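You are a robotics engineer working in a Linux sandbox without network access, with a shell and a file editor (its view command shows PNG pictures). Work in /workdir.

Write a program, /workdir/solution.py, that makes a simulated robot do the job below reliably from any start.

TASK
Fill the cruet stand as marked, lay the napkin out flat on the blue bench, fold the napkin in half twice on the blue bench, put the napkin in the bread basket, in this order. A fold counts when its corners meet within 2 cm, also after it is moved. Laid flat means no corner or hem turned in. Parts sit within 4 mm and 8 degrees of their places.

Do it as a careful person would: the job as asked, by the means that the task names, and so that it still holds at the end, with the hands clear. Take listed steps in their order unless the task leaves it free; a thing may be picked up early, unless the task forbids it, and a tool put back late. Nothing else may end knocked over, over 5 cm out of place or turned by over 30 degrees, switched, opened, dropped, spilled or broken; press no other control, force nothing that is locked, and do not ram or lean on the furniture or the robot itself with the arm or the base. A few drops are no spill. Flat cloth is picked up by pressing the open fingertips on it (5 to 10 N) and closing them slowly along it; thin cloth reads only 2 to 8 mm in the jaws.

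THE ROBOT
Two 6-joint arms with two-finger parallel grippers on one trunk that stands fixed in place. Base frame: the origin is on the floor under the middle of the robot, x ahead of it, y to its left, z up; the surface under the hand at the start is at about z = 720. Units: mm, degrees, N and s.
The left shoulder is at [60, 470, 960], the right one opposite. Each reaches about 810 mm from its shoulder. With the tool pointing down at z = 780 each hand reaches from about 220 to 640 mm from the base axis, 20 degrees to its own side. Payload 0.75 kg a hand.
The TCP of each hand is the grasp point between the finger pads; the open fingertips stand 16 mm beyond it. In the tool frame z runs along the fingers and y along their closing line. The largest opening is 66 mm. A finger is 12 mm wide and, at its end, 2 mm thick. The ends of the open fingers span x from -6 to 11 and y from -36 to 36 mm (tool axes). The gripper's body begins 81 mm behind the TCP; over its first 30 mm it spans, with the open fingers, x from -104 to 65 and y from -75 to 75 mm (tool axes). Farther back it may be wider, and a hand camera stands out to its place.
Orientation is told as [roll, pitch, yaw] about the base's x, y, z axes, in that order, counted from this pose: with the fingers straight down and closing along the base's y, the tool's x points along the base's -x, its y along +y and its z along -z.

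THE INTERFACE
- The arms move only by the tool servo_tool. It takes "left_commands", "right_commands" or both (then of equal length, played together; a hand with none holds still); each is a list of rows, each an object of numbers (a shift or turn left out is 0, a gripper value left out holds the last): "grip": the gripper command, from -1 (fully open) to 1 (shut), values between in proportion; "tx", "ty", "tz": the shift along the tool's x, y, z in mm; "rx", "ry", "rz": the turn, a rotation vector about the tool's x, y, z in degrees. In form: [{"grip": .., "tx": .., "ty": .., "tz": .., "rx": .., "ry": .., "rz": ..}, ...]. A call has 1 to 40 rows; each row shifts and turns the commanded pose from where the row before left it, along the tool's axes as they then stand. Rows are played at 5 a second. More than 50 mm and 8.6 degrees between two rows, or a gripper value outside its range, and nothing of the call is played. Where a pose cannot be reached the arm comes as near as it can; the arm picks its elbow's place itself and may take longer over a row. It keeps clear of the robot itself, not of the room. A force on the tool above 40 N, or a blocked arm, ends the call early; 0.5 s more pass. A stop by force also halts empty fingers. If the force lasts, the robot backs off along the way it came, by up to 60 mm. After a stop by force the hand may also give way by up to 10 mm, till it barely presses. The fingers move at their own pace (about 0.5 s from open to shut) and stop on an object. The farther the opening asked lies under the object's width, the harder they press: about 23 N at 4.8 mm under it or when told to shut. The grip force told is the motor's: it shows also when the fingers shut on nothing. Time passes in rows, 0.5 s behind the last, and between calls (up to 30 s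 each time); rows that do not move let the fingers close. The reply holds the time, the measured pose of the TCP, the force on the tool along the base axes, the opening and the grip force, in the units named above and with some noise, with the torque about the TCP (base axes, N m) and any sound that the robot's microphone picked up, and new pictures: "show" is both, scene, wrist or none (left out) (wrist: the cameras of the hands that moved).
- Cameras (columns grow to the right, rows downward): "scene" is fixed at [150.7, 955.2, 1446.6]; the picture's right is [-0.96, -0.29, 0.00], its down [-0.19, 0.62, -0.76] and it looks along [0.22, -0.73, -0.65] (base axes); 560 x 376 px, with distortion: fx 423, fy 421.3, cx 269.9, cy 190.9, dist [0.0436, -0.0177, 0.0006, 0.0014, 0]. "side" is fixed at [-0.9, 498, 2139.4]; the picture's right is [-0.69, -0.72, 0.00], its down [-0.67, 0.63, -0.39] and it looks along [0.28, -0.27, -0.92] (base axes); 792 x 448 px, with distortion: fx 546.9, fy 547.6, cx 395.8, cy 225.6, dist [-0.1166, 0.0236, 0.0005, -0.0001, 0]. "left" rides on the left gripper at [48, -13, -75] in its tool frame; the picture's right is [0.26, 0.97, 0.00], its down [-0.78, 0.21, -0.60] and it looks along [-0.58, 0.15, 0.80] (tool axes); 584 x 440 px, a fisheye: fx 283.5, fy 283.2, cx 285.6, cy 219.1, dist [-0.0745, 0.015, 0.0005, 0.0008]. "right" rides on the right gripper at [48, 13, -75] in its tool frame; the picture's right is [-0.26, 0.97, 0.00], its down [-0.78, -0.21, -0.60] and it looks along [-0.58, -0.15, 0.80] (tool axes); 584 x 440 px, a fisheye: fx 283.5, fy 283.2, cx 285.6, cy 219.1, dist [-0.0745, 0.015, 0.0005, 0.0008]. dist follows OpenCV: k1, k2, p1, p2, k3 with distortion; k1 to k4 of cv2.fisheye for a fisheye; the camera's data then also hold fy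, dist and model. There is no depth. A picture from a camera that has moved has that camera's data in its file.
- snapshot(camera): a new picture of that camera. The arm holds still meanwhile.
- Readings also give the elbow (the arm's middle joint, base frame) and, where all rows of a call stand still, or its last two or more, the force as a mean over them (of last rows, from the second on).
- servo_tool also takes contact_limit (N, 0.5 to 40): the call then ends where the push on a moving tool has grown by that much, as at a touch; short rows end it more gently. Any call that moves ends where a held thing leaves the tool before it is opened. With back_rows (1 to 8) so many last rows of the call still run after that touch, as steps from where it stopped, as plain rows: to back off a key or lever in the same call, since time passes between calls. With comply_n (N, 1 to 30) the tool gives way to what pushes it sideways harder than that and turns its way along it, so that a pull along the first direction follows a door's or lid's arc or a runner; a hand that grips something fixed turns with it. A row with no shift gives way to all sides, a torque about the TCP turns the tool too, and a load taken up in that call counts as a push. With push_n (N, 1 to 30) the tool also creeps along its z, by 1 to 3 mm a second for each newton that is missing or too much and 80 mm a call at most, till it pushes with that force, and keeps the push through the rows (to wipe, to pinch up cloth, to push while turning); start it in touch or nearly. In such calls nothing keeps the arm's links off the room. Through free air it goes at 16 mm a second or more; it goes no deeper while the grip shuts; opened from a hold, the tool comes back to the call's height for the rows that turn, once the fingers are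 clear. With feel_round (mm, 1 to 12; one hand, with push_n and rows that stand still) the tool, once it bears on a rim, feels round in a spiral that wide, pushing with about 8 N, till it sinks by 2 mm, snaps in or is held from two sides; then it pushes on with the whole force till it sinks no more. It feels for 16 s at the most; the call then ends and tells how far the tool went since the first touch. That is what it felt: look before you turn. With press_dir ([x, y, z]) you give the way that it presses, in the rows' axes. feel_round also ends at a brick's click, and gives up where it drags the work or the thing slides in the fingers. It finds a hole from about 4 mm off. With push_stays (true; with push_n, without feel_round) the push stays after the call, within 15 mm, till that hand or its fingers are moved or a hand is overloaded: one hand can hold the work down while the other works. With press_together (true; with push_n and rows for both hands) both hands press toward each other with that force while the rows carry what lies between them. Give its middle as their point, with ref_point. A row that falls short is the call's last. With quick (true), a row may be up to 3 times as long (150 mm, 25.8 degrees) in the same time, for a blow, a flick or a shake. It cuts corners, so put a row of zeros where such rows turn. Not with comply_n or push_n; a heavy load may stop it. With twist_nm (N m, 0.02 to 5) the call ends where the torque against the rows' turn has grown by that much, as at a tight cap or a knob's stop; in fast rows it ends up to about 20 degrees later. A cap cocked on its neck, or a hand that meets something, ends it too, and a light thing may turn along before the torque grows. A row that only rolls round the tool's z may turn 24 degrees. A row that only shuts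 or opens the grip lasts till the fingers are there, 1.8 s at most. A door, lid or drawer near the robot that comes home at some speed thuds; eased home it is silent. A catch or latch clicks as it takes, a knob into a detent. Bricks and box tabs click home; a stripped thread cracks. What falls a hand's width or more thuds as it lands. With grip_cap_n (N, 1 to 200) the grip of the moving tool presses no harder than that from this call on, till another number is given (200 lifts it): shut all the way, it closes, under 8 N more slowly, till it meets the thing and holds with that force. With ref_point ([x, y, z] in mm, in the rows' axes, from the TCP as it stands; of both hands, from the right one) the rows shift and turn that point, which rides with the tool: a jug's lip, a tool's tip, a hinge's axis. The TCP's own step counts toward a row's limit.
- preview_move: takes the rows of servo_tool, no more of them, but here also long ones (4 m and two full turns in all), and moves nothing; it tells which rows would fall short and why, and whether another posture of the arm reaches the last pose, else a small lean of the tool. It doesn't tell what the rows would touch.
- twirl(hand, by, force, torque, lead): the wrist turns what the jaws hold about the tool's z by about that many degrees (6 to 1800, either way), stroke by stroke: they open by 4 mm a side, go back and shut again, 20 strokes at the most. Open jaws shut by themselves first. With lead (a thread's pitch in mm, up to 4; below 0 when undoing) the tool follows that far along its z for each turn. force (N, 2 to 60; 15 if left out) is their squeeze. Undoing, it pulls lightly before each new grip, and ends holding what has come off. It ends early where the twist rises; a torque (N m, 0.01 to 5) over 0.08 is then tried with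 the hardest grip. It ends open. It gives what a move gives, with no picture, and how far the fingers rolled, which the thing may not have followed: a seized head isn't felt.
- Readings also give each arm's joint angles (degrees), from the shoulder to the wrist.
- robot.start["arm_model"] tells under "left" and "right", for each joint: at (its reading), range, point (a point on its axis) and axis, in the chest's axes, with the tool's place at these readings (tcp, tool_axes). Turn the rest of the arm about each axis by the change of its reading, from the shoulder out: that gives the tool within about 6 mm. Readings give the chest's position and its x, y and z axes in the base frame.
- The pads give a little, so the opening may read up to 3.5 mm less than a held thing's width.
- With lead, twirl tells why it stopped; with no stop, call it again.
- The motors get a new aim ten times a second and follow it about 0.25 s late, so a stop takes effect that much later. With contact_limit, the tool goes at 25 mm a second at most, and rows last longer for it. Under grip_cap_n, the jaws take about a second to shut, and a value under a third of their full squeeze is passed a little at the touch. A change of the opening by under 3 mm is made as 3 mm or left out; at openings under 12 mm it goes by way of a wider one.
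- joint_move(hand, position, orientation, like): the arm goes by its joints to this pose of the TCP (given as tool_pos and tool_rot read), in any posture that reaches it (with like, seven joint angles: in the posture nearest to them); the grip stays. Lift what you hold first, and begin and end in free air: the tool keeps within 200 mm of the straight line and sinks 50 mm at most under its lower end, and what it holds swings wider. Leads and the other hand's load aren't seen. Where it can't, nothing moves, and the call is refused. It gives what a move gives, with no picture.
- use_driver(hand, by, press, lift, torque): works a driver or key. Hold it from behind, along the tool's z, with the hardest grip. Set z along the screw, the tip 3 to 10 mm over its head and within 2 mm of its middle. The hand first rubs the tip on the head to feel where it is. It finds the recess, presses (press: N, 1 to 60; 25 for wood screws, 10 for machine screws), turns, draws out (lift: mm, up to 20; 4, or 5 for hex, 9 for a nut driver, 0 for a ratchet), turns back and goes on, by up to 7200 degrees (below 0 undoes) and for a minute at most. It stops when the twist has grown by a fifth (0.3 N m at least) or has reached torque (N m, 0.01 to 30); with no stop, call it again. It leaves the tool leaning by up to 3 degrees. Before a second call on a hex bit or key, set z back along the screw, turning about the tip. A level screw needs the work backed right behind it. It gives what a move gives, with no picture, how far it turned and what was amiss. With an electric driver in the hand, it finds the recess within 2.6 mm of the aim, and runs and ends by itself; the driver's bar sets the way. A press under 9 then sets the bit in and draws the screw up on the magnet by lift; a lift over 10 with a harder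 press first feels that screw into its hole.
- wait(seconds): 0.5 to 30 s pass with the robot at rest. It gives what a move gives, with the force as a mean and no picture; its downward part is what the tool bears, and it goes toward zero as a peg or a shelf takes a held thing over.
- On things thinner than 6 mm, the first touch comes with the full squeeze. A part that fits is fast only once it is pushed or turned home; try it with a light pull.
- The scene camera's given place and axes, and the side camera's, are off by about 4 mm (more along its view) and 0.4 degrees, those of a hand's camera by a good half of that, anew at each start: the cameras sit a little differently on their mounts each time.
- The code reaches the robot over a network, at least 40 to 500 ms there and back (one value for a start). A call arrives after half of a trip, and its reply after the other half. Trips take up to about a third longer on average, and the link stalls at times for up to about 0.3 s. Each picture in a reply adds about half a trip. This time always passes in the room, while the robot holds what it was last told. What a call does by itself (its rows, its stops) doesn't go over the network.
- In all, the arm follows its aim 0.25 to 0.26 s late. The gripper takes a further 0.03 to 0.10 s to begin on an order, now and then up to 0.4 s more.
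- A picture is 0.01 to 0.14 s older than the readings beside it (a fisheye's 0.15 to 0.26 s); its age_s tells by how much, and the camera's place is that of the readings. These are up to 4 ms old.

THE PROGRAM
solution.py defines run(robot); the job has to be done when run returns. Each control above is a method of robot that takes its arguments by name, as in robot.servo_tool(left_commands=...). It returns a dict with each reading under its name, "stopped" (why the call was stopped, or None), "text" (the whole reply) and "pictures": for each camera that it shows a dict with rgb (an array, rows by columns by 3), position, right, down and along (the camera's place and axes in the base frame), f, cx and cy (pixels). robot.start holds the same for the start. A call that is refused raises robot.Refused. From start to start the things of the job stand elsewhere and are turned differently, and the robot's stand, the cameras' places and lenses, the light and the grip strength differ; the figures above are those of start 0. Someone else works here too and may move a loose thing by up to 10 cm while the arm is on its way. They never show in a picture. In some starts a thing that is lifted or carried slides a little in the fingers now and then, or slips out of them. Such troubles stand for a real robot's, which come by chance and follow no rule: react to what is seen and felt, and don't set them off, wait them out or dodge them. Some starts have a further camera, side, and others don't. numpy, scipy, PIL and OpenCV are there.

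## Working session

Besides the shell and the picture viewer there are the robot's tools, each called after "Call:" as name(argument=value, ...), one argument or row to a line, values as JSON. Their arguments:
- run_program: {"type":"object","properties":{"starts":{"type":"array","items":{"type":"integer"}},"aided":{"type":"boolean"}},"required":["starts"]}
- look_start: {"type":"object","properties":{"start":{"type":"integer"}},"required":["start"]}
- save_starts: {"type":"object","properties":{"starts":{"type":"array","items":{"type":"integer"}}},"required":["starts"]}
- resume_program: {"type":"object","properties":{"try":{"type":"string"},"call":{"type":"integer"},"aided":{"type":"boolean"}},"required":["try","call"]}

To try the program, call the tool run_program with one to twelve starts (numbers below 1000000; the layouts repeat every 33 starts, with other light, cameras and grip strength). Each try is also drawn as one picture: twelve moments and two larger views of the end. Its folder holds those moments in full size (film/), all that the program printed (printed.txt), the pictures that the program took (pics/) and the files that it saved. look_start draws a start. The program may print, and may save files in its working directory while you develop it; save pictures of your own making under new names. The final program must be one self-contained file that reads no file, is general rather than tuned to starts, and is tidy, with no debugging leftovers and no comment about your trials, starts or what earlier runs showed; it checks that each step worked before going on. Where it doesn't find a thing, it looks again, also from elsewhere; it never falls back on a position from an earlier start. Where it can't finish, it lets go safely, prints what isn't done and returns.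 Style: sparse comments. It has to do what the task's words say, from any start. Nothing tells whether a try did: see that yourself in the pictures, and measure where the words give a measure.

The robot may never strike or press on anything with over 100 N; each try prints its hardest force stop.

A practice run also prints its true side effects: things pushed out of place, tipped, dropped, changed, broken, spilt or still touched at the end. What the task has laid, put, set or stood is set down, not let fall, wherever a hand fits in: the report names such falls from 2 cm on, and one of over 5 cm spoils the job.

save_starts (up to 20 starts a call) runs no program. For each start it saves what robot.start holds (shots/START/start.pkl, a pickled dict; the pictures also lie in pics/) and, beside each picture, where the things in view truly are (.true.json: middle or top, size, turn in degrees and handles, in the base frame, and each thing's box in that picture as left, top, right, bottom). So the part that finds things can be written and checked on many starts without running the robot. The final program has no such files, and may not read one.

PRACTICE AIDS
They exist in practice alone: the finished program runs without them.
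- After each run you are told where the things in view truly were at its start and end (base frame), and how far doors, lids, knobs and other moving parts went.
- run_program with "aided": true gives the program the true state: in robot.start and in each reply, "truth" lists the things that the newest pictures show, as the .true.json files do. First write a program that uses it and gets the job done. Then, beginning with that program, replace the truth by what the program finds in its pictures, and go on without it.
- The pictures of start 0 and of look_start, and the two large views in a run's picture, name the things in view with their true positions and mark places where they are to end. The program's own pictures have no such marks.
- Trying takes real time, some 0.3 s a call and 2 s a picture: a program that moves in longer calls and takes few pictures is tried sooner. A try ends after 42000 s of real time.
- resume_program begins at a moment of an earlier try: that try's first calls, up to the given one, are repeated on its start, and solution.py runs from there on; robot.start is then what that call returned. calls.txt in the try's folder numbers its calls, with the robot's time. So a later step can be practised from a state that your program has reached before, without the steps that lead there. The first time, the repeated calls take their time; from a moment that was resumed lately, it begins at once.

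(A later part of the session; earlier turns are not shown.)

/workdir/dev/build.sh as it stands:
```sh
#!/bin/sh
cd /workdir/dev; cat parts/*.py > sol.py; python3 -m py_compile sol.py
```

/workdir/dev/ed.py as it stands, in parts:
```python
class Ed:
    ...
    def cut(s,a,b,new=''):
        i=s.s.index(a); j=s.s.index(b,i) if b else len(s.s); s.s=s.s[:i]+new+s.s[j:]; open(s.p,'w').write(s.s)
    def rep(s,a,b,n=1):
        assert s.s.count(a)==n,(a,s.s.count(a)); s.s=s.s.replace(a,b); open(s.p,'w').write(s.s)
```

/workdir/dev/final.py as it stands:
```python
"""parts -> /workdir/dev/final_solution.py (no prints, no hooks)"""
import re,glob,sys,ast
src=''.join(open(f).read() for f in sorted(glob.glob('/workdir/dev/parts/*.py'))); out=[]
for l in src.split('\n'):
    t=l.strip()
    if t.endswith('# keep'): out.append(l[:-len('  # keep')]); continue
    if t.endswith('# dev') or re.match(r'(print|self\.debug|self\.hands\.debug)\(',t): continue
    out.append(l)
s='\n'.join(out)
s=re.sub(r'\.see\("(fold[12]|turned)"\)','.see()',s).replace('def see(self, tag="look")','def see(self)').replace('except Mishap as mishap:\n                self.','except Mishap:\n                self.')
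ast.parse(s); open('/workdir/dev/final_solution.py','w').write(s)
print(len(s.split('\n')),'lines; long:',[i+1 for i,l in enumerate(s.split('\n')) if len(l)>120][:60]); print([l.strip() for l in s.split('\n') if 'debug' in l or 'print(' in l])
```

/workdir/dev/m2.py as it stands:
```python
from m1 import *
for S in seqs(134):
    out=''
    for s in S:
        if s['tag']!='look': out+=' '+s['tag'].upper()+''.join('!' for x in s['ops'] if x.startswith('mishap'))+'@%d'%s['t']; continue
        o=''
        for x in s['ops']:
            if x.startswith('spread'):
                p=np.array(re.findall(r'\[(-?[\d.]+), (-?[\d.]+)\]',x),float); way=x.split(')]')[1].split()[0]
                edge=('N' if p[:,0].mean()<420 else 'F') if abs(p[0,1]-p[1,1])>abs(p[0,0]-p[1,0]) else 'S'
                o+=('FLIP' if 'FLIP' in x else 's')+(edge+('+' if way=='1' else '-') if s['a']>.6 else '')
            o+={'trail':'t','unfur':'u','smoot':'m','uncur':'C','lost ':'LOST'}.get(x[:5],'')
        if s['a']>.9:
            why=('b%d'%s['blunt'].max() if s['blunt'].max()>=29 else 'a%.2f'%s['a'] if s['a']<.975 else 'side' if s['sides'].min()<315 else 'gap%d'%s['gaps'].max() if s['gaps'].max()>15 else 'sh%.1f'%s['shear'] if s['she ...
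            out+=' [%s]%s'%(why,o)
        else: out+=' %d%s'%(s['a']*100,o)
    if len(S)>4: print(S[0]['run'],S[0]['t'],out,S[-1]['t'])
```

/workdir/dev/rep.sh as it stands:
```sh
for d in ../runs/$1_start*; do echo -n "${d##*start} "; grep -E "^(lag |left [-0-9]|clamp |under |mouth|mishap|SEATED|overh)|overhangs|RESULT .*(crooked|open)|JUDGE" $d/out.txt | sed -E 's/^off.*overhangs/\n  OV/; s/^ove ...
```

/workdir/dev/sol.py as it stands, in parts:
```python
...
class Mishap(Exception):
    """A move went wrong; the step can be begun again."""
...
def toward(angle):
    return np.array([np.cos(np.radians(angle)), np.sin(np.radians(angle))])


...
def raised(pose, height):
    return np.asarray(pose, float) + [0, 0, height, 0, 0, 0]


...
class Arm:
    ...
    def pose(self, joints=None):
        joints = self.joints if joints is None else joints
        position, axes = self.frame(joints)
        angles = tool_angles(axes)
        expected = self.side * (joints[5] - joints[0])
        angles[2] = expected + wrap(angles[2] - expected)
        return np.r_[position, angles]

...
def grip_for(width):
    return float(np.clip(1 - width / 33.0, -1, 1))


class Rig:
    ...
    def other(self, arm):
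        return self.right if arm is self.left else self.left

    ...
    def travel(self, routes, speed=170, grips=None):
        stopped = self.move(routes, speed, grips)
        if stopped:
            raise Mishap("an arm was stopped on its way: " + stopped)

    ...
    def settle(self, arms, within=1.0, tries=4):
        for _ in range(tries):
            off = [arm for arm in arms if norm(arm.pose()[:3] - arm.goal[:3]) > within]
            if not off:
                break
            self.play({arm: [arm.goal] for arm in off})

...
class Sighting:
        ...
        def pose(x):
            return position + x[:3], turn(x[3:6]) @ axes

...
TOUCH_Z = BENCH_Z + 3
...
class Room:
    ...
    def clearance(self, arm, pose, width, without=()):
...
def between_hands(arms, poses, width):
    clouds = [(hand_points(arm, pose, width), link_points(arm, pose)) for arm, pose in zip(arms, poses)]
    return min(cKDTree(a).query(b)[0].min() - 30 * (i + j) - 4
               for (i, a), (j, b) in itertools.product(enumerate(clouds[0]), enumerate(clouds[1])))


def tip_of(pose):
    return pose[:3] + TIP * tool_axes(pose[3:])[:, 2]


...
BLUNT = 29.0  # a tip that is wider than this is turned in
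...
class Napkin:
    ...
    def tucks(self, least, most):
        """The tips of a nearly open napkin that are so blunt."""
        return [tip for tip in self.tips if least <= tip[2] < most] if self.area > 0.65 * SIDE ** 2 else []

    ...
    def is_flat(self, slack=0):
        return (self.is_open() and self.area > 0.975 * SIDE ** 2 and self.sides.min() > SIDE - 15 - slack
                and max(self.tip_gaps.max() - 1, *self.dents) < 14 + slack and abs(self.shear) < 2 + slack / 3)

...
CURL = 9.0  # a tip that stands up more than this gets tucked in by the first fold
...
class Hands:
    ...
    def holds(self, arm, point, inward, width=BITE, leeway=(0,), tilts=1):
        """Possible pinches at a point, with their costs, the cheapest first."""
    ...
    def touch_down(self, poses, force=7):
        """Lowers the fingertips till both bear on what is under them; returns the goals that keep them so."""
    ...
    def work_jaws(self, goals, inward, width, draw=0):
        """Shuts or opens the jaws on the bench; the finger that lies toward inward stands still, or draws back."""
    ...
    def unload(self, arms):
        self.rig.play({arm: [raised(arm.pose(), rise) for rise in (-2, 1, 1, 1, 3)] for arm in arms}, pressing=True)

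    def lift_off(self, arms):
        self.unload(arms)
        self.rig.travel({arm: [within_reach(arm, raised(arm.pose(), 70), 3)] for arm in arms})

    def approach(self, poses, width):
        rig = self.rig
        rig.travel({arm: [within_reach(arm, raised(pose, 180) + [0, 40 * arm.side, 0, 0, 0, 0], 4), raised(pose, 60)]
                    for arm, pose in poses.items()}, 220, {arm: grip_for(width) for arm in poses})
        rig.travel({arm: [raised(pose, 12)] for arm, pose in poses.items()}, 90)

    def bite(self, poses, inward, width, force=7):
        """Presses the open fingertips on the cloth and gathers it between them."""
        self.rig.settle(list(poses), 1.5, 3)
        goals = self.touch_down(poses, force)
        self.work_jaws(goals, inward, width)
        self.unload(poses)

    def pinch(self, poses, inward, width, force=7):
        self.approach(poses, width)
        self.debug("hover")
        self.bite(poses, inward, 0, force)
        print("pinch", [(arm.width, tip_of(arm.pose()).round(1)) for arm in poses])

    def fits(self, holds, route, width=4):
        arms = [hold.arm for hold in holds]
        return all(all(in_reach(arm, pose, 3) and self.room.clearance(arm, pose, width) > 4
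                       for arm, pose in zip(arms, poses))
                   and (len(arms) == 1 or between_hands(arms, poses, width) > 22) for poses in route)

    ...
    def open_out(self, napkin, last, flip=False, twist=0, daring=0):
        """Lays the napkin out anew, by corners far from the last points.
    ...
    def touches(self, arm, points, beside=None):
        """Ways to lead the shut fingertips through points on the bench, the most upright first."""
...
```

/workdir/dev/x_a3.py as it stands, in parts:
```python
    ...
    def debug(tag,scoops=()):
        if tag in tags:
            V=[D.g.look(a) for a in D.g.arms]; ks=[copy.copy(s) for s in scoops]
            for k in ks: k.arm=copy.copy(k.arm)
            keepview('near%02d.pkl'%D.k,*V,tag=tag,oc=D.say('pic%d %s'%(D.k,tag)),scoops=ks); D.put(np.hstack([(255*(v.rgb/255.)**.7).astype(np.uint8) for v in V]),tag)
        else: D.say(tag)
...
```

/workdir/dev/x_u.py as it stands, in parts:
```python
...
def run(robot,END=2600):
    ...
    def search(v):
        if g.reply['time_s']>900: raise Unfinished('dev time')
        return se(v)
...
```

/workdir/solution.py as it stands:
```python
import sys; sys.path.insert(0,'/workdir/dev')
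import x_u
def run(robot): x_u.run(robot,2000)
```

```bash
cd /workdir/dev; cp -r parts parts_155; cat ed.py; grep -n "self.pinch(\|hands.pinch(\|\.bite(\|beside" parts/*.py; cat > /tmp/e.py <<'E'
from ed import Ed
e=Ed('70')
e.cut('''    def bite(self, poses, inward, width, force=7):''','''    def fits(self''','''    def bite(self, poses, inward, force):
        """Presses the open fingertips on the cloth and gathers it between them; returns the hands that got none."""
        self.rig.settle(list(poses), 1.5, 3)
        self.work_jaws(self.touch_down(poses, force), inward, 0)
        self.unload(poses)
        print("pinch", [(arm.width, tip_of(arm.pose()).round(1)) for arm in poses])
        return [arm for arm in poses if arm.width < 0.6]

''')
e.rep('''        self.pinch({hold.arm: hold.pose(hold.point, floor(hold.point)) for hold in holds},
                   {hold.arm: toward(hold.inward) for hold in holds}, holds[0].width)
''','''        poses = {hold.arm: hold.pose(hold.point, floor(hold.point)) for hold in holds}
        inward, width = {hold.arm: toward(hold.inward) for hold in holds}, holds[0].width
        self.approach(poses, width)
        self.debug("hover")
        again = {arm: poses[arm] + np.r_[4 * inward[arm], 0, 0, 0, 0] for arm in self.bite(poses, inward, 7)}
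        if again:
            self.rig.travel({arm: [raised(pose, 30)] for arm, pose in again.items()}, 90)
            self.rig.travel({arm: [raised(pose, 12)] for arm, pose in again.items()}, 25,
                            dict.fromkeys(again, grip_for(width)))
            if self.bite(again, inward, 10):
                self.work_jaws(self.touch_down(poses, 4), inward, width)
                self.lift_off(poses)
                raise Mishap("the napkin could not be pinched")
''')
e.rep('''            xy = tip[:2] if len(holding) == 2 else np.array([400, 110 * arm.side])''',
'''            xy = tip[:2] if len(holding) == 2 or tip[2] < TOUCH_Z + 80 else np.array([400, 110 * arm.side])''')
e.rep('''    def open_out(self, napkin, last, flip=False, twist=0, daring=0):
        """Lays the napkin out anew, by corners far from the last points.
''','''    def open_out(self, napkin, last, shun, flip, twist, daring):
        """Lays the napkin out anew; shun tells how much corners near the last points are avoided.
''')
e.rep("+ 0.3 * trailing","+ shun * trailing")
e.rep("def touches(self, arm, points, beside=None):","def touches(self, arm, points):")
e.rep('''self.room.clearance(arm, pose, 4) > 5 and (
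                            beside is None or between_hands((arm, self.rig.other(arm)), (pose, beside), 4) > 15):''','''self.room.clearance(arm, pose, 4) > 5:''')
e.rep('''        self.way, self.most_curl, self.misses, self.areas = 1, CURL + 3, 0, []''','''        self.way, self.slack, self.misses, self.areas, self.flipped = 1, 0, 0, [], False''')
e.rep('''        for _ in range(80):
            napkin''','''        while self.hands.rig.reply["time_s"] < PATIENCE:
            napkin''')
e.rep('''                if napkin.is_flat():
                    return''','''                if napkin.is_flat(min(self.slack, 3)):
                    return''')
e.rep("self.misses, self.areas = self.misses + 1, self.areas[:-1]","self.misses, self.areas = self.misses + 1, []")
e.rep("gaps, flat = napkin.tip_gaps, napkin.is_flat()","gaps, flat = napkin.tip_gaps, napkin.is_flat(min(self.slack, 3))")
e.rep('''                if curl > self.most_curl:
                    self.most_curl += 1.5
''','''                if curl > CURL + 3 + 1.5 * self.slack:
''')
e.rep("napkin.tucks(BLUNT, 62) if napkin.area > 0.93","napkin.tucks(BLUNT, 90) if napkin.area > 0.92")
e.rep('''        self.last = hands.open_out(napkin, under or self.last, bool(under), stuck * hands.chance.choice((90, -90)),
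                                   0.3 * stuck + 0.3 * (self.misses // 2))
        self.misses, self.areas = 0, [] if stuck else areas''','''        self.slack += napkin.is_flat(6)
        shun = 2.0 if (under or self.flipped) and areas[-1] > 0.7 else 0.3
        self.last = hands.open_out(napkin, under or self.last, shun, bool(under),
                                   stuck * hands.chance.choice((90, -90)), 0.3 * stuck + 0.3 * (self.misses // 2))
        self.misses, self.areas, self.flipped = 0, [] if stuck else areas, bool(under)''')
e.rep('''DRIFT = 4.0 ''','''PATIENCE = 6000.0  # seconds after which the napkin is not laid out again
DRIFT = 4.0 ''')
e=Ed('75'); e.rep("start.grasp + 4, start.deep - 8","start.grasp + 2, start.deep - 8")
E
python3 - </tmp/e.py && bash build.sh; cat x_a3.py | head -70
```

```text
class Ed:
    def __init__(s,name):
        import glob; s.p=glob.glob('/workdir/dev/parts/%s*.py'%name)[0]; s.s=open(s.p).read()
    def cut(s,a,b,new=''):
        i=s.s.index(a); j=s.s.index(b,i) if b else len(s.s); s.s=s.s[:i]+new+s.s[j:]; open(s.p,'w').write(s.s)
    def rep(s,a,b,n=1):
        assert s.s.count(a)==n,(a,s.s.count(a)); s.s=s.s.replace(a,b); open(s.p,'w').write(s.s)
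parts/70_cloth.py:169:        self.bite(poses, inward, 0, force)
parts/70_cloth.py:243:        self.pinch({hold.arm: hold.pose(hold.point, floor(hold.point)) for hold in holds},
parts/70_cloth.py:352:    def touches(self, arm, points, beside=None):
parts/70_cloth.py:363:                            beside is None or between_hands((arm, self.rig.other(arm)), (pose, beside), 4) > 15):
parts/75_scoop.py:106:        """Feels for the bench beside the cloth and leads the lower finger in just clear of it; returns its height."""
from x_a2 import *
def hooks(D,tags=('arched','slid','clamped','lifted','over','laid')):
    def debug(tag,scoops=()):
        if tag in tags:
            V=[D.g.look(a) for a in D.g.arms]; ks=[copy.copy(s) for s in scoops]
            for k in ks: k.arm=copy.copy(k.arm)
            keepview('near%02d.pkl'%D.k,*V,tag=tag,oc=D.say('pic%d %s'%(D.k,tag)),scoops=ks); D.put(np.hstack([(255*(v.rgb/255.)**.7).astype(np.uint8) for v in V]),tag)
        else: D.say(tag)
    D.K.debug=debug
def second(robot,stow=False):
    D=Dev(robot); hooks(D); N=D.H.see('fold1'); ok=D.K.fold_over(N); N=D.H.see('fold2' if ok else 'fold1')
    if ok and stow: print(D.J.stow(N)[1])
```

```bash
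cd /workdir; sed -i 's/2000/3200/' solution.py; sed -i "s/g.reply\['time_s'\]>900/g.reply['time_s']>1200/" dev/x_u.py; cat solution.py; cd dev; python3 final.py; python3 -m pyflakes final_solution.py 2>&1 | head; grep -n "reply" parts/*.py | head -20
```

```text
import sys; sys.path.insert(0,'/workdir/dev')
import x_u
def run(robot): x_u.run(robot,3200)
3139 lines; long: []
['print("Stopped: %s. Not done: %s." % (trouble, "; ".join(list(steps)[index:])))', 'print("The cruet stand is filled and the folded napkin is in the bread basket.")']
python3.13: No module named pyflakes
parts/10_base.py:203:    def read(self, reply):
parts/10_base.py:204:        self.force = np.array(reply[self.name + "_force"], float)
parts/10_base.py:205:        self.width = reply[self.name + "_grip_width"]
parts/10_base.py:206:        told = np.array(reply[self.name + "_joint angles"], float)[[0, 1, 3, 4, 5, 6]]
parts/10_base.py:207:        fine = self.inverse(np.array(reply[self.name + "_tool_pos"]),
parts/10_base.py:208:                            tool_axes(reply[self.name + "_tool_rot"]), told)[0]
parts/10_base.py:324:    def note(self, reply):
parts/10_base.py:325:        self.reply, self.rested = reply, False
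parts/10_base.py:327:            arm.read(reply)
parts/10_base.py:328:        return reply["stopped"]
parts/10_base.py:340:            cut = re.search(r"(?:the arm can:|stopped in) row (\d+)", self.reply["text"])
parts/70_cloth.py:607:        while self.hands.rig.reply["time_s"] < PATIENCE:
```

Call:
run_program(
  starts=[76,77],
)

```text
start 76: the program ran to its end; ended at 1749 s after 1372 calls; force stops 0; side effects: none; picture: runs/156_start76/film.png
truly, at the start (base frame, mm): cruet stand middle [307.0, 409.0, 798.0], turned -68.0 degrees; oil flask middle [453.0, 324.0, 783.0], turned -81.0 degrees; vinegar flask middle [499.0, 441.0, 783.0], turned -100.0 degrees; salt shaker middle [389.0, 551.0, 752.0], turned -159.0 degrees; pepper shaker middle [645.0, 436.0, 752.0], turned 19.0 degrees; toothpick pot middle [522.0, 370.0, 753.0], turned 11.0 degrees; napkin middle [316.0, 155.0, 739.0], its own corners [[247.0, 160.0, 726.0], [321.0, 50.0, 723.0], [373.0, 229.0, 736.0], [283.0, 252.0, 722.0]], 24% lying open; blue bench top [440.0, 160.0, 720.0], turned -90.0 degrees; bread basket top [355.0, -160.0, 726.0], turned -90.0 degrees; bread basket middle [355.0, -160.0, 735.0], turned -90.0 degrees
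truly, at the end (base frame, mm): cruet stand middle [318.0, 468.0, 798.0], turned -68.0 degrees; oil flask middle [328.0, 519.0, 791.0], turned -91.0 degrees; vinegar flask middle [359.0, 439.0, 791.0], turned -22.0 degrees; salt shaker middle [263.0, 507.0, 760.0], turned -143.0 degrees; pepper shaker middle [305.0, 404.0, 760.0], turned 47.0 degrees; toothpick pot middle [283.0, 455.0, 761.0], turned 59.0 degrees; napkin middle [346.0, -169.0, 731.0], its own corners [[416.0, -91.0, 737.0], [423.0, -89.0, 731.0], [420.0, -81.0, 729.0], [418.0, -80.0, 728.0]], 25% lying open; blue bench top [440.0, 160.0, 720.0], turned -90.0 degrees; bread basket top [355.0, -164.0, 726.0], turned -90.0 degrees
The cruet stand is filled and the folded napkin is in the bread basket.

start 77: the program ran to its end; ended at 941 s after 595 calls; force stops 0; side effects: none; picture: runs/156_start77/film.png
truly, at the start (base frame, mm): cruet stand middle [263.0, 393.0, 798.0], turned -91.0 degrees; oil flask middle [389.0, 412.0, 783.0], turned 142.0 degrees; vinegar flask middle [496.0, 272.0, 783.0], turned 36.0 degrees; salt shaker middle [637.0, 253.0, 752.0], turned 88.0 degrees; pepper shaker middle [537.0, 450.0, 752.0], turned 63.0 degrees; toothpick pot middle [359.0, 226.0, 753.0], turned -112.0 degrees; napkin middle [396.0, 38.0, 740.0], its own corners [[338.0, 40.0, 727.0], [442.0, -42.0, 723.0], [403.0, 93.0, 762.0], [340.0, 157.0, 721.0]], 19% lying open; blue bench top [440.0, 60.0, 720.0], turned -90.0 degrees; bread basket top [355.0, -260.0, 726.0], turned -90.0 degrees; bread basket middle [355.0, -260.0, 735.0], turned -90.0 degrees
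truly, at the end (base frame, mm): cruet stand middle [284.0, 394.0, 798.0], turned -92.0 degrees; oil flask middle [313.0, 437.0, 791.0], turned -172.0 degrees; vinegar flask middle [310.0, 350.0, 791.0], turned 104.0 degrees; salt shaker middle [249.0, 452.0, 760.0], turned 33.0 degrees; pepper shaker middle [245.0, 340.0, 760.0], turned 93.0 degrees; toothpick pot middle [247.0, 394.0, 761.0], turned -25.0 degrees; napkin middle [350.0, -265.0, 728.0], its own corners [[421.0, -187.0, 735.0], [422.0, -181.0, 728.0], [427.0, -180.0, 727.0], [429.0, -181.0, 727.0]], 26% lying open; blue bench top [440.0, 60.0, 720.0], turned -90.0 degrees; bread basket top [354.0, -261.0, 726.0], turned -90.0 degrees; bread basket middle [354.0, -261.0, 735.0], turned -90.0 degrees
The cruet stand is filled and the folded napkin is in the bread basket.
```

```bash
cd /workdir/dev; python3 -W ignore m2.py | tail -2; bash rep.sh 156; grep -nE "^draw|stand|mishap|^plan|^locate|set down" ../runs/156_start76/out.txt | cut -c1-140; grep -E "^draw" ../runs/156_start77/out.txt; cat parts/52_mover.py
```

```text
156_start76 315  23t 35s 40s 58s [ok]C [sh-2.1]m [ok] FOLD1@653 FOLD1@717 FOLD1@834 FOLD1!@951 50t 40s 72sS+ [a0.97]m [sh-2.2]C [sh-2.3]m [ok] FOLD1@1376 FOLD1@1438 FOLD2@1546 TURNED@1593 TURNED@1613 TURNED@1642 TURNED@1669 1669
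156_start77 404  18t 39s 72sF+ [ok] FOLD1@654 FOLD2@784 TURNED@833 833
76 
  OV [-1.5 -1.3] JUDGE [[0.0, 0.0], [1.1, 0.0], [0.0, 7.0], [0.0, 0.0]] 7.1
     M 57.6 7.7 u0.2 JUDGE [[0.0, 0.0], [0.0, 0.0], [0.0, 7.0], [0.0, 0.0]] 7.0
     M 52.2 12.6 u0.0 L14 -0.9 L7 -0.4 L0 -0.0 L-7 0.0 L-14 -0.2 L-21 0.1 L-28 0.1 L-35 -0.5 JUDGE [[0.0, 0.0], [0.1, 1.0], [0.6, 6.1], [0.0, 0.0]] 6.1
     M 44.7 5.2 u0.0 L14 -2.7 L7 0.9 L0 0.4 L-7 0.0 L-14 -0.0 L-21 -1.1 L-28 -0.2 L-35 -1.0 JUDGE [[0.0, 0.0], [1.0, 0.0], [0.4, 8.0], [0.0, 0.0]] 8.0
     M 57.6 12.8 u0.0 L14 -3.8 L7 0.6 L0 0.9 L-7 0.7 L-14 0.3 L-21 0.6 L-28 1.5 L-35 0.3 ! strip's layers were not all caught
  OV [-1.2 -2.2] JUDGE [[0.0, 0.0], [0.0, 1.0], [1.1, 0.7], [0.0, 0.0]] 1.3
     M 55.2 4.8 u0.7 JUDGE [[0.0, 0.0], [3.0, 0.2], [1.0, 0.9], [0.0, 0.0]] 3.0
     M 47.7 10.6 u0.0 L14 -0.0 L7 3.6 L0 8.6 u0.0 left 30.2 JUDGE [[11.0, 2.8], [14.0, 3.0], [1.1, 0.0], [2.1, 0.9]] 13.2 JUDGE [[5.0, 8.0], [8.0, 8.2], [1.1, 0.0], [2.1, 0.9]] 10.7 
77 
  OV [1.4 0.4] JUDGE [[0.0, 0.0], [1.0, 2.1], [3.0, 1.6], [0.4, 0.0]] 3.4
     M 49.2 4.6 u0.0 L14 -2.1 L7 -1.7 L0 -1.1 L-7 2.4 L-14 7.6 u0.0 left 8.7 JUDGE [[6.5, 6.6], [7.5, 8.6], [0.0, 0.7], [3.0, 2.3]] 10.9 JUDGE [[5.0, 3.0], [6.0, 5.1], [0.0, 0.7], [3.0, 2.3]] 7.4 
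1:draw 3.4 [13.1  0. ]
2:plan oil flask 8.5 [456.8 324.4 782.    0.  -20.  -20.2]
16:plan vinegar flask 8.5 [502.2 441.  782.    0.  -20.   -3.8]
30:plan toothpick pot 9.0 [524.8 371.3 769.    0.  -20.  -12. ]
47:plan salt shaker 6.2 [393.  551.6 775.    0.  -20.  -86.2]
61:plan pepper shaker 9.0 [647.4 436.7 775.    0.  -20.   -3.2]
83:draw 11.4 [  38.  -213.8]
223:mishap the strip's layers were not all caught
333:draw 11.4 [-38.3 211.9]
336:The cruet stand is filled and the folded napkin is in the bread basket.
draw 2.8 [22.6  0. ]
draw 3.0 [12.7  0. ]
draw 3.4 [12.2  0. ]
draw 11.4 [  34.  -111.3]
draw 11.4 [-33.7 111.3]
draw 3.1 [-13.7  -0.5]


# ---------------------------------------------------------------- making room on the bench

ZONE = 250.0  # the napkin needs the bench clear this far to each side
BASKET_OUT = 390.0  # nearer than this, the hand cannot lay the napkin in
LEEWAY = 34.0  # how far from its place the stand may be left


class Mover:
    """Slides the stand and the basket along the bench, and keeps count so that they can be put back."""

    def __init__(self, rig, survey):
        self.rig, self.survey, self.room = rig, survey, survey.room
        self.stand_shift, self.basket_shift = np.zeros(2), np.zeros(2)

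    def draw(self, arm, pose, width, step):
        """Grips from above and draws the thing along; returns how far it went in the hand."""
        rig = self.rig
        step = np.r_[step, 0, 0, 0, 0]
        self.survey.go(arm, raised(pose, 50), width)
        rig.travel({arm: [pose]}, 60)
        rig.settle([arm], 1.5, 3)
        rig.set_grip({arm: 1}, 4)
        start = arm.pose()
        print("draw", arm.width, step[:2])
        if 1.5 < arm.width < width - 6:
            rig.move({arm: [raised(pose + step, 1)]}, 45, pressing=True)
            rig.move({arm: [raised(arm.pose(), -1)]}, 45, pressing=True)
        moved = (arm.pose() - start)[:2]
        rig.set_grip({arm: grip_for(width)}, 4)
        rig.travel({arm: [within_reach(arm, raised(arm.goal, 60), 2)]}, 70)
        return moved

    def slide_stand(self, step):
        arm, room = self.rig.left, self.room
        ring = at_height(on_stand(room.stand, np.r_[HANDLE, 0]), HANDLE_TOP - 8)
        radial = heading(ring - arm.shoulder)
        moved = self.draw(arm, np.r_[ring, 0, 0, radial + (room.stand[2] - radial) % 180 - 90], 24, step)
        self.stand_shift += moved
        self.survey.find_stand(room.stand + np.r_[moved, 0])

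    def slide_basket(self, step):
        arm, room = self.rig.right, self.room
        rim = room.basket[:2] + (BASKET_HALF - 7) * toward(room.basket[2] - 90)
        moved = self.draw(arm, np.r_[rim, BASKET_RIM + 2, 0, 0, room.basket[2]], 34, step)
        self.basket_shift += moved
        room.basket = room.basket + np.r_[moved, 0]
        self.survey.see_basket()

    def free_step(self, step):
        """As much of a shift as the stand has room for."""
        room = self.room
        rim = on_stand(room.stand, box_surface((-85, 85), (-70, 70), (0, 0), 15))
        feet = np.array([foot + np.r_[-cruet.radius, 0, cruet.height - 30] for cruet, foot in room.feet().items()
                         if cruet in room.seated] + [rim[0]])
        points = np.vstack([rim, feet])
        gaps = [room.gap(points + np.r_[share * step, 0], ["stand"] + room.seated).min()
                for share in np.linspace(0, 1, 21)]
        return step * (np.argmin(np.r_[np.array(gaps) > min(8, gaps[0] - 0.5), False]) - 1) / 20

    def make_room(self):
        room, square = self.room, np.array([[1, 1, 0], [1, -1, 0], [-1, 1, 0], [-1, -1, 0]])
        for _ in range(3):
            lack = ZONE - on_stand(room.stand, square * np.r_[STAND_HALF, 0])[:, 1].min()
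            if lack > 15:
                self.slide_stand(self.free_step(np.array([0, lack])))
        for _ in range(3):
            reach = room.basket[1] + BASKET_HALF * np.abs(toward(room.basket[2])).sum()
            step = np.array([max(BASKET_OUT - room.basket[0], 0), min(-ZONE - reach, 0)])
            if norm(step) > 15:
                self.slide_basket(step)

    def put_back(self):
        for _ in range(4):
            if norm(self.basket_shift) > 10:
                self.survey.see_basket()
                self.slide_basket(-self.basket_shift)
        self.survey.park(self.rig.right)
        for _ in range(4):
            excess = self.stand_shift - [np.clip(self.stand_shift[0], -LEEWAY, LEEWAY), 0]
            if norm(excess) > 8:
                self.survey.find_stand()
                self.slide_stand(self.free_step(-excess))
        self.survey.park(self.rig.left)
        if norm(self.basket_shift) > 45 or norm(self.stand_shift) > 48:
            raise Unfinished("the stand or the basket is not back in its place")
```

```bash
cd /workdir/dev; head -16 ../runs/156_start76/out.txt | cut -c1-140; grep -nE "^place" ../runs/156_start76/out.txt; sed -n '140,222p' ../runs/156_start76/out.txt | grep -vE "near|layers|JUDGE|seen" | cut -c1-260; sed -n '296,333p' ../runs/156_start76/out.txt | cut -c1-260
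```

```text
draw 3.4 [13.1  0. ]
plan oil flask 8.5 [456.8 324.4 782.    0.  -20.  -20.2]
check oil flask [1.2 1.1 0. ]
hover [-0.1 -0.1  0. ] 0.9772727272727273
width 48.6 [-0.4  0.2 -0.   0.1 -0.2 -0.3]
held 1.0505822939071998
place 12.0 [332.  518.9 790.    0.  -20.  -29.8]
slide 0.0 0.82
aim 130 0.95
   well [-0.3  0.5  0.4]
aim 121 0.96
   well [0.1 0.6 0.6]
off [-0.6  0.6  4.7]
down [-0.5 -0.5  0.7  0.3 -0.1 -0.3]
down [-0.1  0.1 -0.2  0.3 -0.2 -0.5]
plan vinegar flask 8.5 [502.2 441.  782.    0.  -20.   -3.8]
7:place 12.0 [332.  518.9 790.    0.  -20.  -29.8]
21:place 10.9 [365.1 438.7 790.3   0.  -20.   74.1]
35:place 14.0 [288.9 454.1 776.8   0.  -20.   36.2]
52:place 5.6 [268.4 508.2 782.5   0.  -20.  -69.6]
66:place 11.4 [309.6 402.3 780.2   0.  -20.   24.9]
mouth [25.6 -2.7  5.8] 57.621771671348554 7.736190353284448
[-0.8, 1.6, 2.0] [-2.0, 1.2, 0.7] [-2.0, 1.1, 0.3] [-1.2, 1.0, 0.6] [-1.6, 1.6, 0.4] [-1.2, 0.9, 1.2] [-1.1, 0.8, 1.0] [-1.3, 0.7, 0.9] [-1.2, 0.9, 3.0] clamp 1.6 [35.8 24.   2.2]
corner [ 6.  25.5]
under 0.2396694214876033
 717 pic15 fold1
OFF right 727.9 [ 610.  -152.4  839.3    0.   -13.5   38. ] [-4.1 -2.3 -9.1  0.5  1.2 -0.2] 11 right joints allow a turn about the tool's z of: [180.0, -160.0]
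corner [-6.  3.]
mouth [26.2 -2.5  4.6] 52.20208068124306 12.601830355459105
[-0.7, -0.1, 0.9] [-1.0, 0.9, 1.9] [-1.4, -0.3, 0.1] [-0.2, -1.8, -0.0] [0.3, -2.3, 0.3] [-1.9, -0.5, 0.8] [-2.2, -0.7, 0.8] [-1.5, 0.0, 1.1] [-1.3, -1.3, 2.2] clamp 1.8 [35.8 24.1  2.3]
corner [ 7.5 26.5]
under 0.0
corner [-1.  4.]
[-1.3, 0.1, 1.4] [0.1, 1.4, 4.5] [1.0, 0.5, 3.8] [-0.4, 0.4, 1.8] [-0.4, 0.4, 0.8] [-0.0, 0.5, 1.9] [0.1, 0.3, 2.9] clamp 0.0 [23.1 15.3  4.5]
corner [ 2.  -3.5]
[-0.3, -0.9, 1.7] [1.3, -0.8, 3.4] [0.8, 0.7, 3.2] [0.3, 0.6, 1.9] [1.2, 0.0, 2.3] [1.2, 0.4, 2.5] [0.6, 0.3, 3.4] clamp 0.0 [41.9 15.2  4.6]
corner [0.5 0. ]
[0.3, -0.1, 1.0] [-0.3, -0.5, 2.2] [0.6, -0.2, 3.4] [0.8, -0.4, 3.1] [0.6, -0.4, 1.8] [1.1, -0.4, 2.5] [1.6, 0.1, 2.3] clamp 0.0 [61.  13.9  3.6]
lag 14 -0.9440523661622748
lag 7 -0.4730838754533595
lag 0 -0.03461045199094459
lag -7 0.045972381564890696
lag -14 -0.20412215052564164
lag -21 0.11616967567610459
lag -28 0.15798031296661463
lag -35 -0.5764906990132879
 834 pic18 fold1
corner [-4.5  4. ]
mouth [18.7 -6.5 12.6] 44.72157026470912 5.2595210409409905
[-0.8, 0.2, 0.1] [-0.8, 0.6, 1.5] [-1.0, -0.5, 0.1] [0.7, -1.8, 0.0] [-0.4, 0.0, 0.7] [0.1, -0.3, 0.1] [0.1, 0.3, 1.1] [-0.7, 0.4, 2.2] [-0.3, -0.6, 1.8] clamp 2.6 [35.9 24.   1.5]
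corner [ 4.5 26.5]
under 0.0
corner [-3.  5.]
[0.1, -0.5, 2.0] [0.3, -0.0, 3.6] [0.7, 0.1, 4.0] [1.3, 0.0, 2.1] [0.8, 0.1, 1.8] [1.0, 0.4, 1.9] [1.0, -0.0, 2.7] clamp 0.0 [25.  15.3  4.5]
corner [ 1.5 -2. ]
[-0.4, 0.9, 2.8] [-0.4, 1.1, 4.6] [-0.2, 0.9, 3.4] [-1.0, 1.2, 1.6] [-0.9, 1.0, 2.2] [-0.6, 0.8, 2.1] [-0.8, 0.4, 3.0] clamp 0.0 [38.9 14.3  4.8]
corner [-0.5 -0.5]
[0.8, 0.3, 3.1] [0.7, -0.1, 3.3] [-0.3, 0.3, 2.0] [0.8, 0.2, 2.6] [0.4, 0.8, 2.7] [-0.3, 0.3, 1.9] [-0.7, 0.2, 2.0] clamp 0.0 [59.9 14.5  4.7]
lag 14 -2.7488488313784742
lag 7 0.9537974831169702
lag 0 0.49644775397884316
lag -7 0.06163785545457667
lag -14 -0.07460029634144938
lag -21 -1.1596520087154794
lag -28 -0.2790509396022607
lag -35 -1.0325713473161677
 951 pic21 fold1
corner [-6. 11.]
mouth [ 14.6 -14.5   2.1] 57.63408433187236 12.880400793481346
[-0.9, 1.6, 0.5] [-0.4, 1.0, 2.0] [-1.2, 1.4, 0.1] [-0.6, 1.7, 0.8] [-0.3, 0.6, -0.0] [-0.1, 1.2, 0.6] [-0.3, 1.4, 1.9] [-0.7, 0.7, 1.3] [0.2, 0.9, 1.3] clamp 2.1 [35.7 25.   2.8]
corner [ 4. 21.]
under 0.0
corner [-5.   2.5]
[-0.4, -1.1, 1.5] [0.8, -0.8, 2.9] [0.9, 0.5, 4.1] [0.8, 0.6, 2.7] [-0.1, -0.2, 2.3] [0.4, -0.4, 1.8] [0.5, 0.1, 2.3] clamp 0.0 [24.9 15.3  4.9]
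corner [-1. -1.]
[-0.7, -0.1, 0.9] [0.9, 0.4, 2.9] [1.5, 1.9, 5.4] [0.5, 1.6, 2.1] [0.0, 0.7, 1.4] [1.0, 1.7, 2.2] [1.2, 1.2, 2.6] clamp 0.0 [40.1 14.9  4.9]
corner [ 0.5 -1. ]
[-1.6, -1.1, 0.0] [-1.4, -0.9, 2.0] [-1.0, 0.0, 3.7] [-0.6, 0.5, 3.1] [-0.2, 0.0, 3.0] [-0.9, 0.7, 2.0] [-0.4, 0.4, 2.4] clamp 0.0 [58.3 14.3  4.1]
lag 14 -3.835989238027441
lag 7 0.6969816183902324
lag 0 0.9661260509343486
lag -7 0.7217881441465703
lag -14 0.365971261197533
lag -21 0.6840683842878619
lag -28 1.5751347730903582
lag -35 0.3480512308325494
[-0.2, 0.9, 1.2] [-0.5, 0.0, 2.1] [0.4, 1.0, 3.8] [-0.5, 2.0, 4.4] [0.1, 0.5, 1.1] [-0.1, 0.6, 1.2] [0.8, 0.5, 2.2] clamp 2.1 [24.  16.4  5.5]
lag 14 -0.08412930114322137
lag 7 3.6228772165456142
lag 0 8.636409509200123
under 0.0
left 30.200423782902007
corner [-2.5  2. ]
corner [6. 0.]
tips [array([0.3, 1.3, 0.7]), array([ 1.9,  1.7, -2.2])]
1546 pic42 fold2
   seen 0.256 [169. 169. 162. 169.]  [4. 2. 9. 3.] [6. 6.] [15, 16, 21, 14] 
sides [168.7 169.5 162.5 169.4] 0.2560284664830119
OFF right 1550.5 [ 604.  -151.5  839.3    0.   -13.5   38.4] [ 2.9  0.4 18.7  0.  -0.4  0.2] 13 right joints allow a turn about the tool's z of: [180.0, -160.0]
pic43 near
layers [578.5 -84.8] (np.float32(0.82094896), array([11. ,  2.8]))
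covered [580.2 -80.8] [578.5 -84.8]
JUDGE [[11.0, 2.8], [14.0, 3.0], [1.1, 0.0], [2.1, 0.9]] 13.2
facing -1.0535431
1593 pic44 turned
   seen 0.256 [163. 167. 171. 169.]  [5. 5. 6. 2.] [4. 3.] [16, 17, 16, 11] 
facing 74.32576751708984
1613 pic45 turned
   seen 0.255 [162. 167. 170. 170.]  [6. 6. 6. 2.] [4. 4.] [16, 14, 16, 10] 
facing 80.67449188232422
[1.6, 0.9, 1.4] [2.7, 1.4, 2.1] [2.5, 1.5, 0.7] [3.1, 0.4, 0.3] [3.3, 0.6, 0.4] [4.9, -0.2, 0.3] [4.5, -0.1, 0.3] [4.3, -0.5, 0.3] [2.4, 1.1, 0.2] clamp 2.1 [86.5 23.  15.7]
1642 pic46 turned
   seen 0.241 [164. 159. 167. 156.]  [4. 1. 5. 1.] [6. 8.] [12, 17, 14, 14] 
[1.2, 1.6, 1.1] [-0.1, 2.2, -0.1] [0.7, 1.9, 1.1] [1.0, 2.5, -0.1] [0.2, 2.1, -0.1] [1.0, 2.0, 0.9] [1.6, 2.6, 0.7] [1.8, 2.6, 0.7] [1.9, 2.2, 1.0] clamp 2.1 [94.8 22.5 13. ]
1669 pic47 turned
   seen 0.240 [165. 160. 166. 155.]  [3. 2. 5. 2.] [5. 8.] [14, 18, 17, 13] 
[0.4, -0.3, 0.2] [1.0, 0.5, 1.2] [1.8, -0.6, 0.1] [2.7, -2.4, 0.1] [2.9, -2.2, -0.0] [3.2, -3.0, 0.1] [3.4, -2.8, 0.1] [2.0, -1.7, 0.1] [0.5, -0.3, 2.4] clamp 2.6 [70.9 22.3 12.9]
1703 pic48 stowed
   seen 0.246 [171. 164. 157. 164.]  [2. 1. 7. 2.] [6. 3.] [16, 13, 16, 12] 
sides [171.5 163.8 156.5 164.5] 0.24642332415059687
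pic49 near
layers [ 457.2 -291. ] (np.float32(0.8208394), array([5., 8.]))
JUDGE [[5.0, 8.0], [8.0, 8.2], [1.1, 0.0], [2.1, 0.9]] 10.7
draw 11.4 [-38.3 211.9]
```

View /workdir/runs/156_start76/film.png

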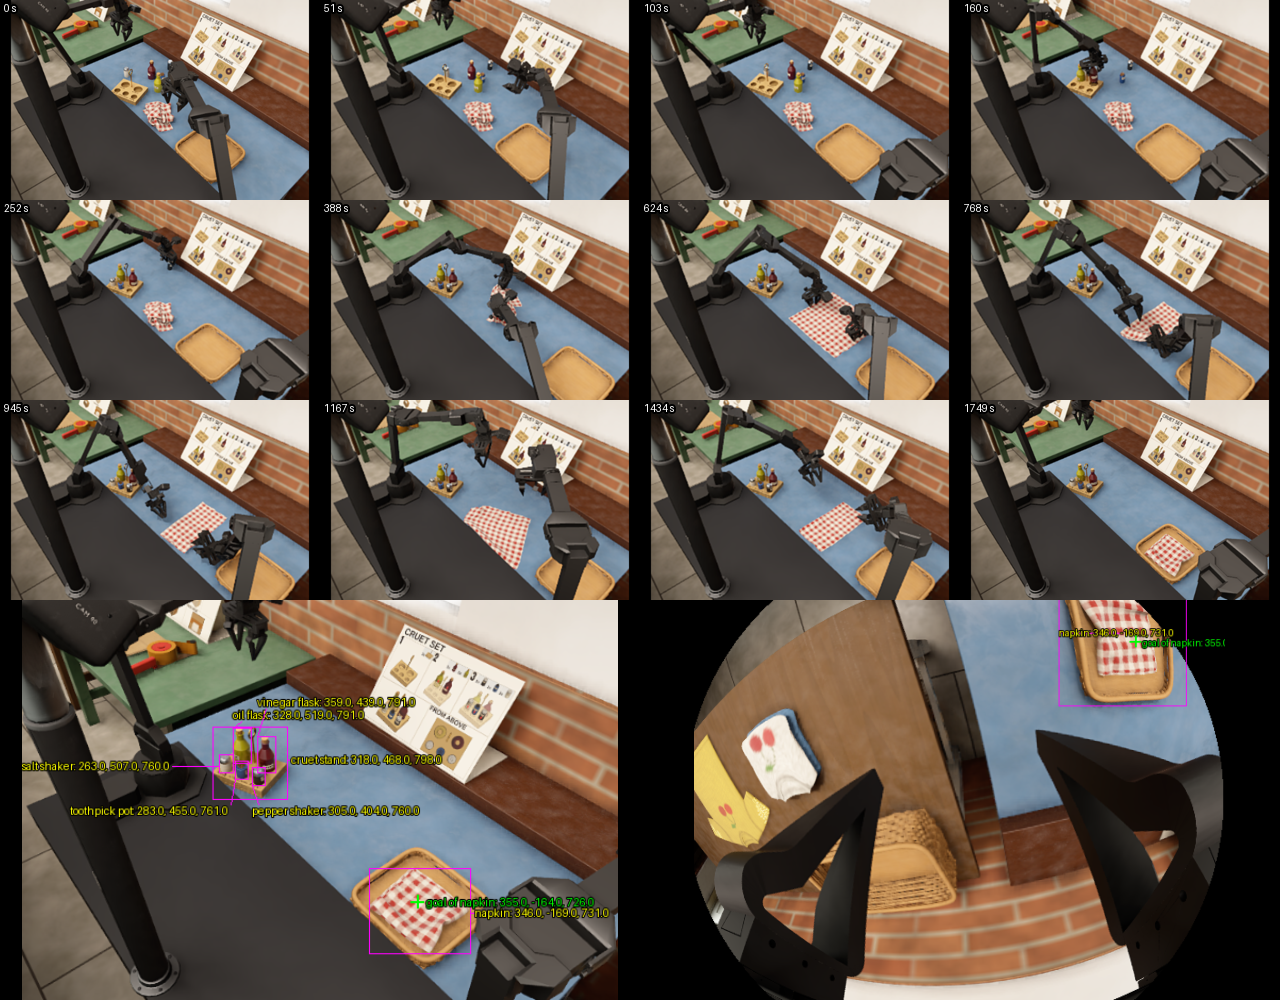

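```bash
cd /workdir/runs/156_start76; awk '$2>755 && $2<815 && /snapshot/' calls.txt; awk '$2>1470 && $2<1520 && /snapshot/' calls.txt; grep -n snapshot calls.txt | awk '{n++; if(($2>755&&$2<815)||($2>1470&&$2<1520)) print n,$0}'; ls pics | grep png | tr '\n' ' ' | cut -c1-3000
```

```text
591 765.9 s snapshot
594 768.4 s snapshot
598 774.9 s snapshot
612 790.6 s snapshot
626 805.5 s snapshot
1173 1486.0 s snapshot
1176 1488.5 s snapshot
1180 1495.0 s snapshot
1196 1509.6 s snapshot
103 591:591 765.9 s snapshot
104 594:594 768.4 s snapshot
105 598:598 774.9 s snapshot
106 612:612 790.6 s snapshot
107 626:626 805.5 s snapshot
182 1173:1173 1486.0 s snapshot
183 1176:1176 1488.5 s snapshot
184 1180:1180 1495.0 s snapshot
185 1196:1196 1509.6 s snapshot
000_left.png 000_right.png 000_scene.png 000_side.png 005_left.png 008_left.png 012_left.png 016_left.png 020_left.png 023_left.png 027_left.png 030_left.png 035_right.png 039_right.png 042_right.png 046_right.png 049_right.png 053_right.png 058_left.png 061_left.png 065_left.png 068_left.png 072_left.png 075_right.png 092_left.png 096_left.png 1018_left.png 1019_right.png 102_left.png 1031_left.png 1032_right.png 1038_left.png 1041_left.png 1056_left.png 1057_right.png 1068_left.png 1069_right.png 1075_left.png 1078_left.png 107_left.png 1082_left.png 1085_left.png 1089_right.png 1092_right.png 1096_right.png 1099_right.png 1112_left.png 1113_right.png 1120_left.png 1121_right.png 1125_left.png 1126_right.png 1139_left.png 113_left.png 1140_right.png 1144_right.png 1147_right.png 1150_right.png 1153_right.png 1157_right.png 1162_right.png 1181_right.png 1184_right.png 1192_left.png 1193_right.png 1197_right.png 1200_right.png 1203_right.png 1206_right.png 1210_right.png 1218_right.png 121_left.png 1238_right.png 1241_right.png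 1245_left.png 1261_right.png 1266_left.png 1267_right.png 1277_left.png 1278_right.png 1282_right.png 1285_right.png 1289_right.png 130_left.png 1318_left.png 1319_right.png 1336_left.png 1337_right.png 1359_left.png 1360_right.png 136_left.png 1382_left.png 1383_right.png 1405_right.png 1408_right.png 1412_right.png 1415_right.png 1418_right.png 142_left.png 1430_right.png 1435_right.png 1438_right.png 149_left.png 156_left.png 165_left.png 171_left.png 175_left.png 182_left.png 190_left.png 193_left.png 202_left.png 207_left.png 211_left.png 218_left.png 222_left.png 231_left.png 235_left.png 240_left.png 247_left.png 255_left.png 260_left.png 269_left.png 273_right.png 277_left.png 289_right.png 293_left.png 294_right.png 321_left.png 322_right.png 360_left.png 361_right.png 397_left.png 398_right.png 430_left.png 431_right.png 436_left.png 439_left.png 443_left.png 446_left.png 451_right.png 454_right.png 465_left.png 466_right.png 480_left.png 481_right.png 486_right.png 489_right.png 493_right.png 497_right.png 507_left.png 508_right.png 517_left.png 518_right.png 526_left.png 528_right.png 532_left.png 533_right.png 543_left.png 544_right.png 549_right.png 552_right.png 555_right.png 558_right.png 562_right.png 567_right.png 587_right.png 590_right.png 597_left.png 598_right.png 602_right.png 605_right.png 609_right.png 612_right.png 616_right.png 623_right.png 643_right.png 647_right.png 651_left.png 665_left.png 679_left.png 706_left.png 707_right.png 711_right.png 714_right.png 717_right.png 720_right.png 725_right.png 733_right.png 754_right.png 757_right.png 761_left.png 776_left.png 790_left.png 817_left.png 818_right.png 822_right.png 825_right.png 828_right.png 831_right.png 835_right.png 840_right.png 861_right.png 864_right.png 868_left.png 883_left.png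 897_left.png 928_left.png 929_right.png 953_left.png 954_right.png 991_left.png 992_right.png 
```

```bash
cd /workdir/runs/156_start76/pics; python3 -c "
import cv2,numpy as np
ims=[cv2.resize(np.ascontiguousarray(np.rot90(cv2.imread(n+'_left.png')[20:380,100:460],-1)),(560,560),interpolation=cv2.INTER_CUBIC) for n in '651 665 679 761 868 1245'.split()]
cv2.imwrite('/workdir/dev/o.png',np.vstack([np.hstack(ims[:3]),np.hstack(ims[3:])]))"; cd /workdir/runs; grep -hE "clamp [0-9.]+ \[ ?(2[2-6]|3[89]|4[0-2]|5[89]|6[0-2])\.[0-9]* +1[2-7]" 14[7-9]_*/out.txt 15[0-5]_*/out.txt | sed -E 's/ [0-9]+ (pic[0-9]+ )?under.*//' | cut -c1-190
```

```text
clamp 1.7 [23.8 13.5  1.1]
clamp 0.0 [22.4 14.5  2.3]
clamp 1.9 [38.  14.   1.6]
clamp 1.8 [24.3 13.9  4.1]
clamp 1.8 [24.2 13.2  3.2]
clamp 2.0 [24.9 13.4  3.4]
clamp 1.9 [23.4 14.   2.8]
[1.0, -0.6, 1.8] [1.6, -1.2, 3.3] [2.4, -0.8, 2.6] [2.2, -0.6, 1.8] [2.9, -0.5, 1.9] [2.3, 0.1, 2.5] [2.2, 0.3, 2.0] clamp 2.0 [25.2 15.4  5.1]
[0.4, -0.1, 1.9] [1.0, 0.5, 2.6] [1.0, 1.7, 4.0] [0.3, 2.0, 0.9] [-0.3, 1.1, 1.0] [-0.2, -0.0, 2.1] [0.9, 0.3, 4.3] clamp 1.7 [24.8 13.3  3.1]
[-0.5, -0.8, 1.7] [1.2, 1.4, 4.5] [0.8, 1.7, 2.8] [0.5, 1.1, 1.6] [1.2, 0.6, 1.3] [0.1, 0.5, 1.8] [0.5, 0.7, 3.6] clamp 1.7 [23.3 13.   1.6]
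[-0.2, -0.2, 0.8] [0.4, 1.2, 3.3] [1.3, 1.5, 2.6] [1.5, 1.0, 2.9] [-0.1, 1.4, 1.1] [1.4, 1.6, 2.7] [0.7, 0.3, 2.5] clamp 2.0 [23.7 14.3  1.5]
[-0.6, 0.6, 2.7] [1.6, 2.1, 5.6] [0.7, 0.6, 1.6] [-0.1, 1.0, 1.6] [0.1, 1.2, 1.8] [-0.2, 1.0, 2.3] [-0.2, 0.8, 3.0] clamp 1.7 [23.6 13.7  2.6]
clamp 0.0 [24.2 15.1  4.9]
clamp 1.6 [38.8 13.2  3.6]
clamp 1.8 [23.  14.4  4.6]
[0.3, 0.0, 3.9] [1.3, 1.0, 3.8] [1.3, 0.6, 1.8] [1.3, 1.0, 1.7] [0.2, 1.2, 1.6] [1.4, 2.2, 3.7] [0.9, 0.1, 2.4] clamp 1.7 [23.4 13.2 -0. ]
[-1.0, -0.2, 1.8] [-0.9, 0.2, 3.0] [1.1, 0.4, 3.6] [1.1, 0.2, 2.9] [1.3, 0.5, 2.2] [0.4, 0.9, 1.8] [0.2, 1.1, 2.8] clamp 1.8 [24.  15.2  4.7]
```

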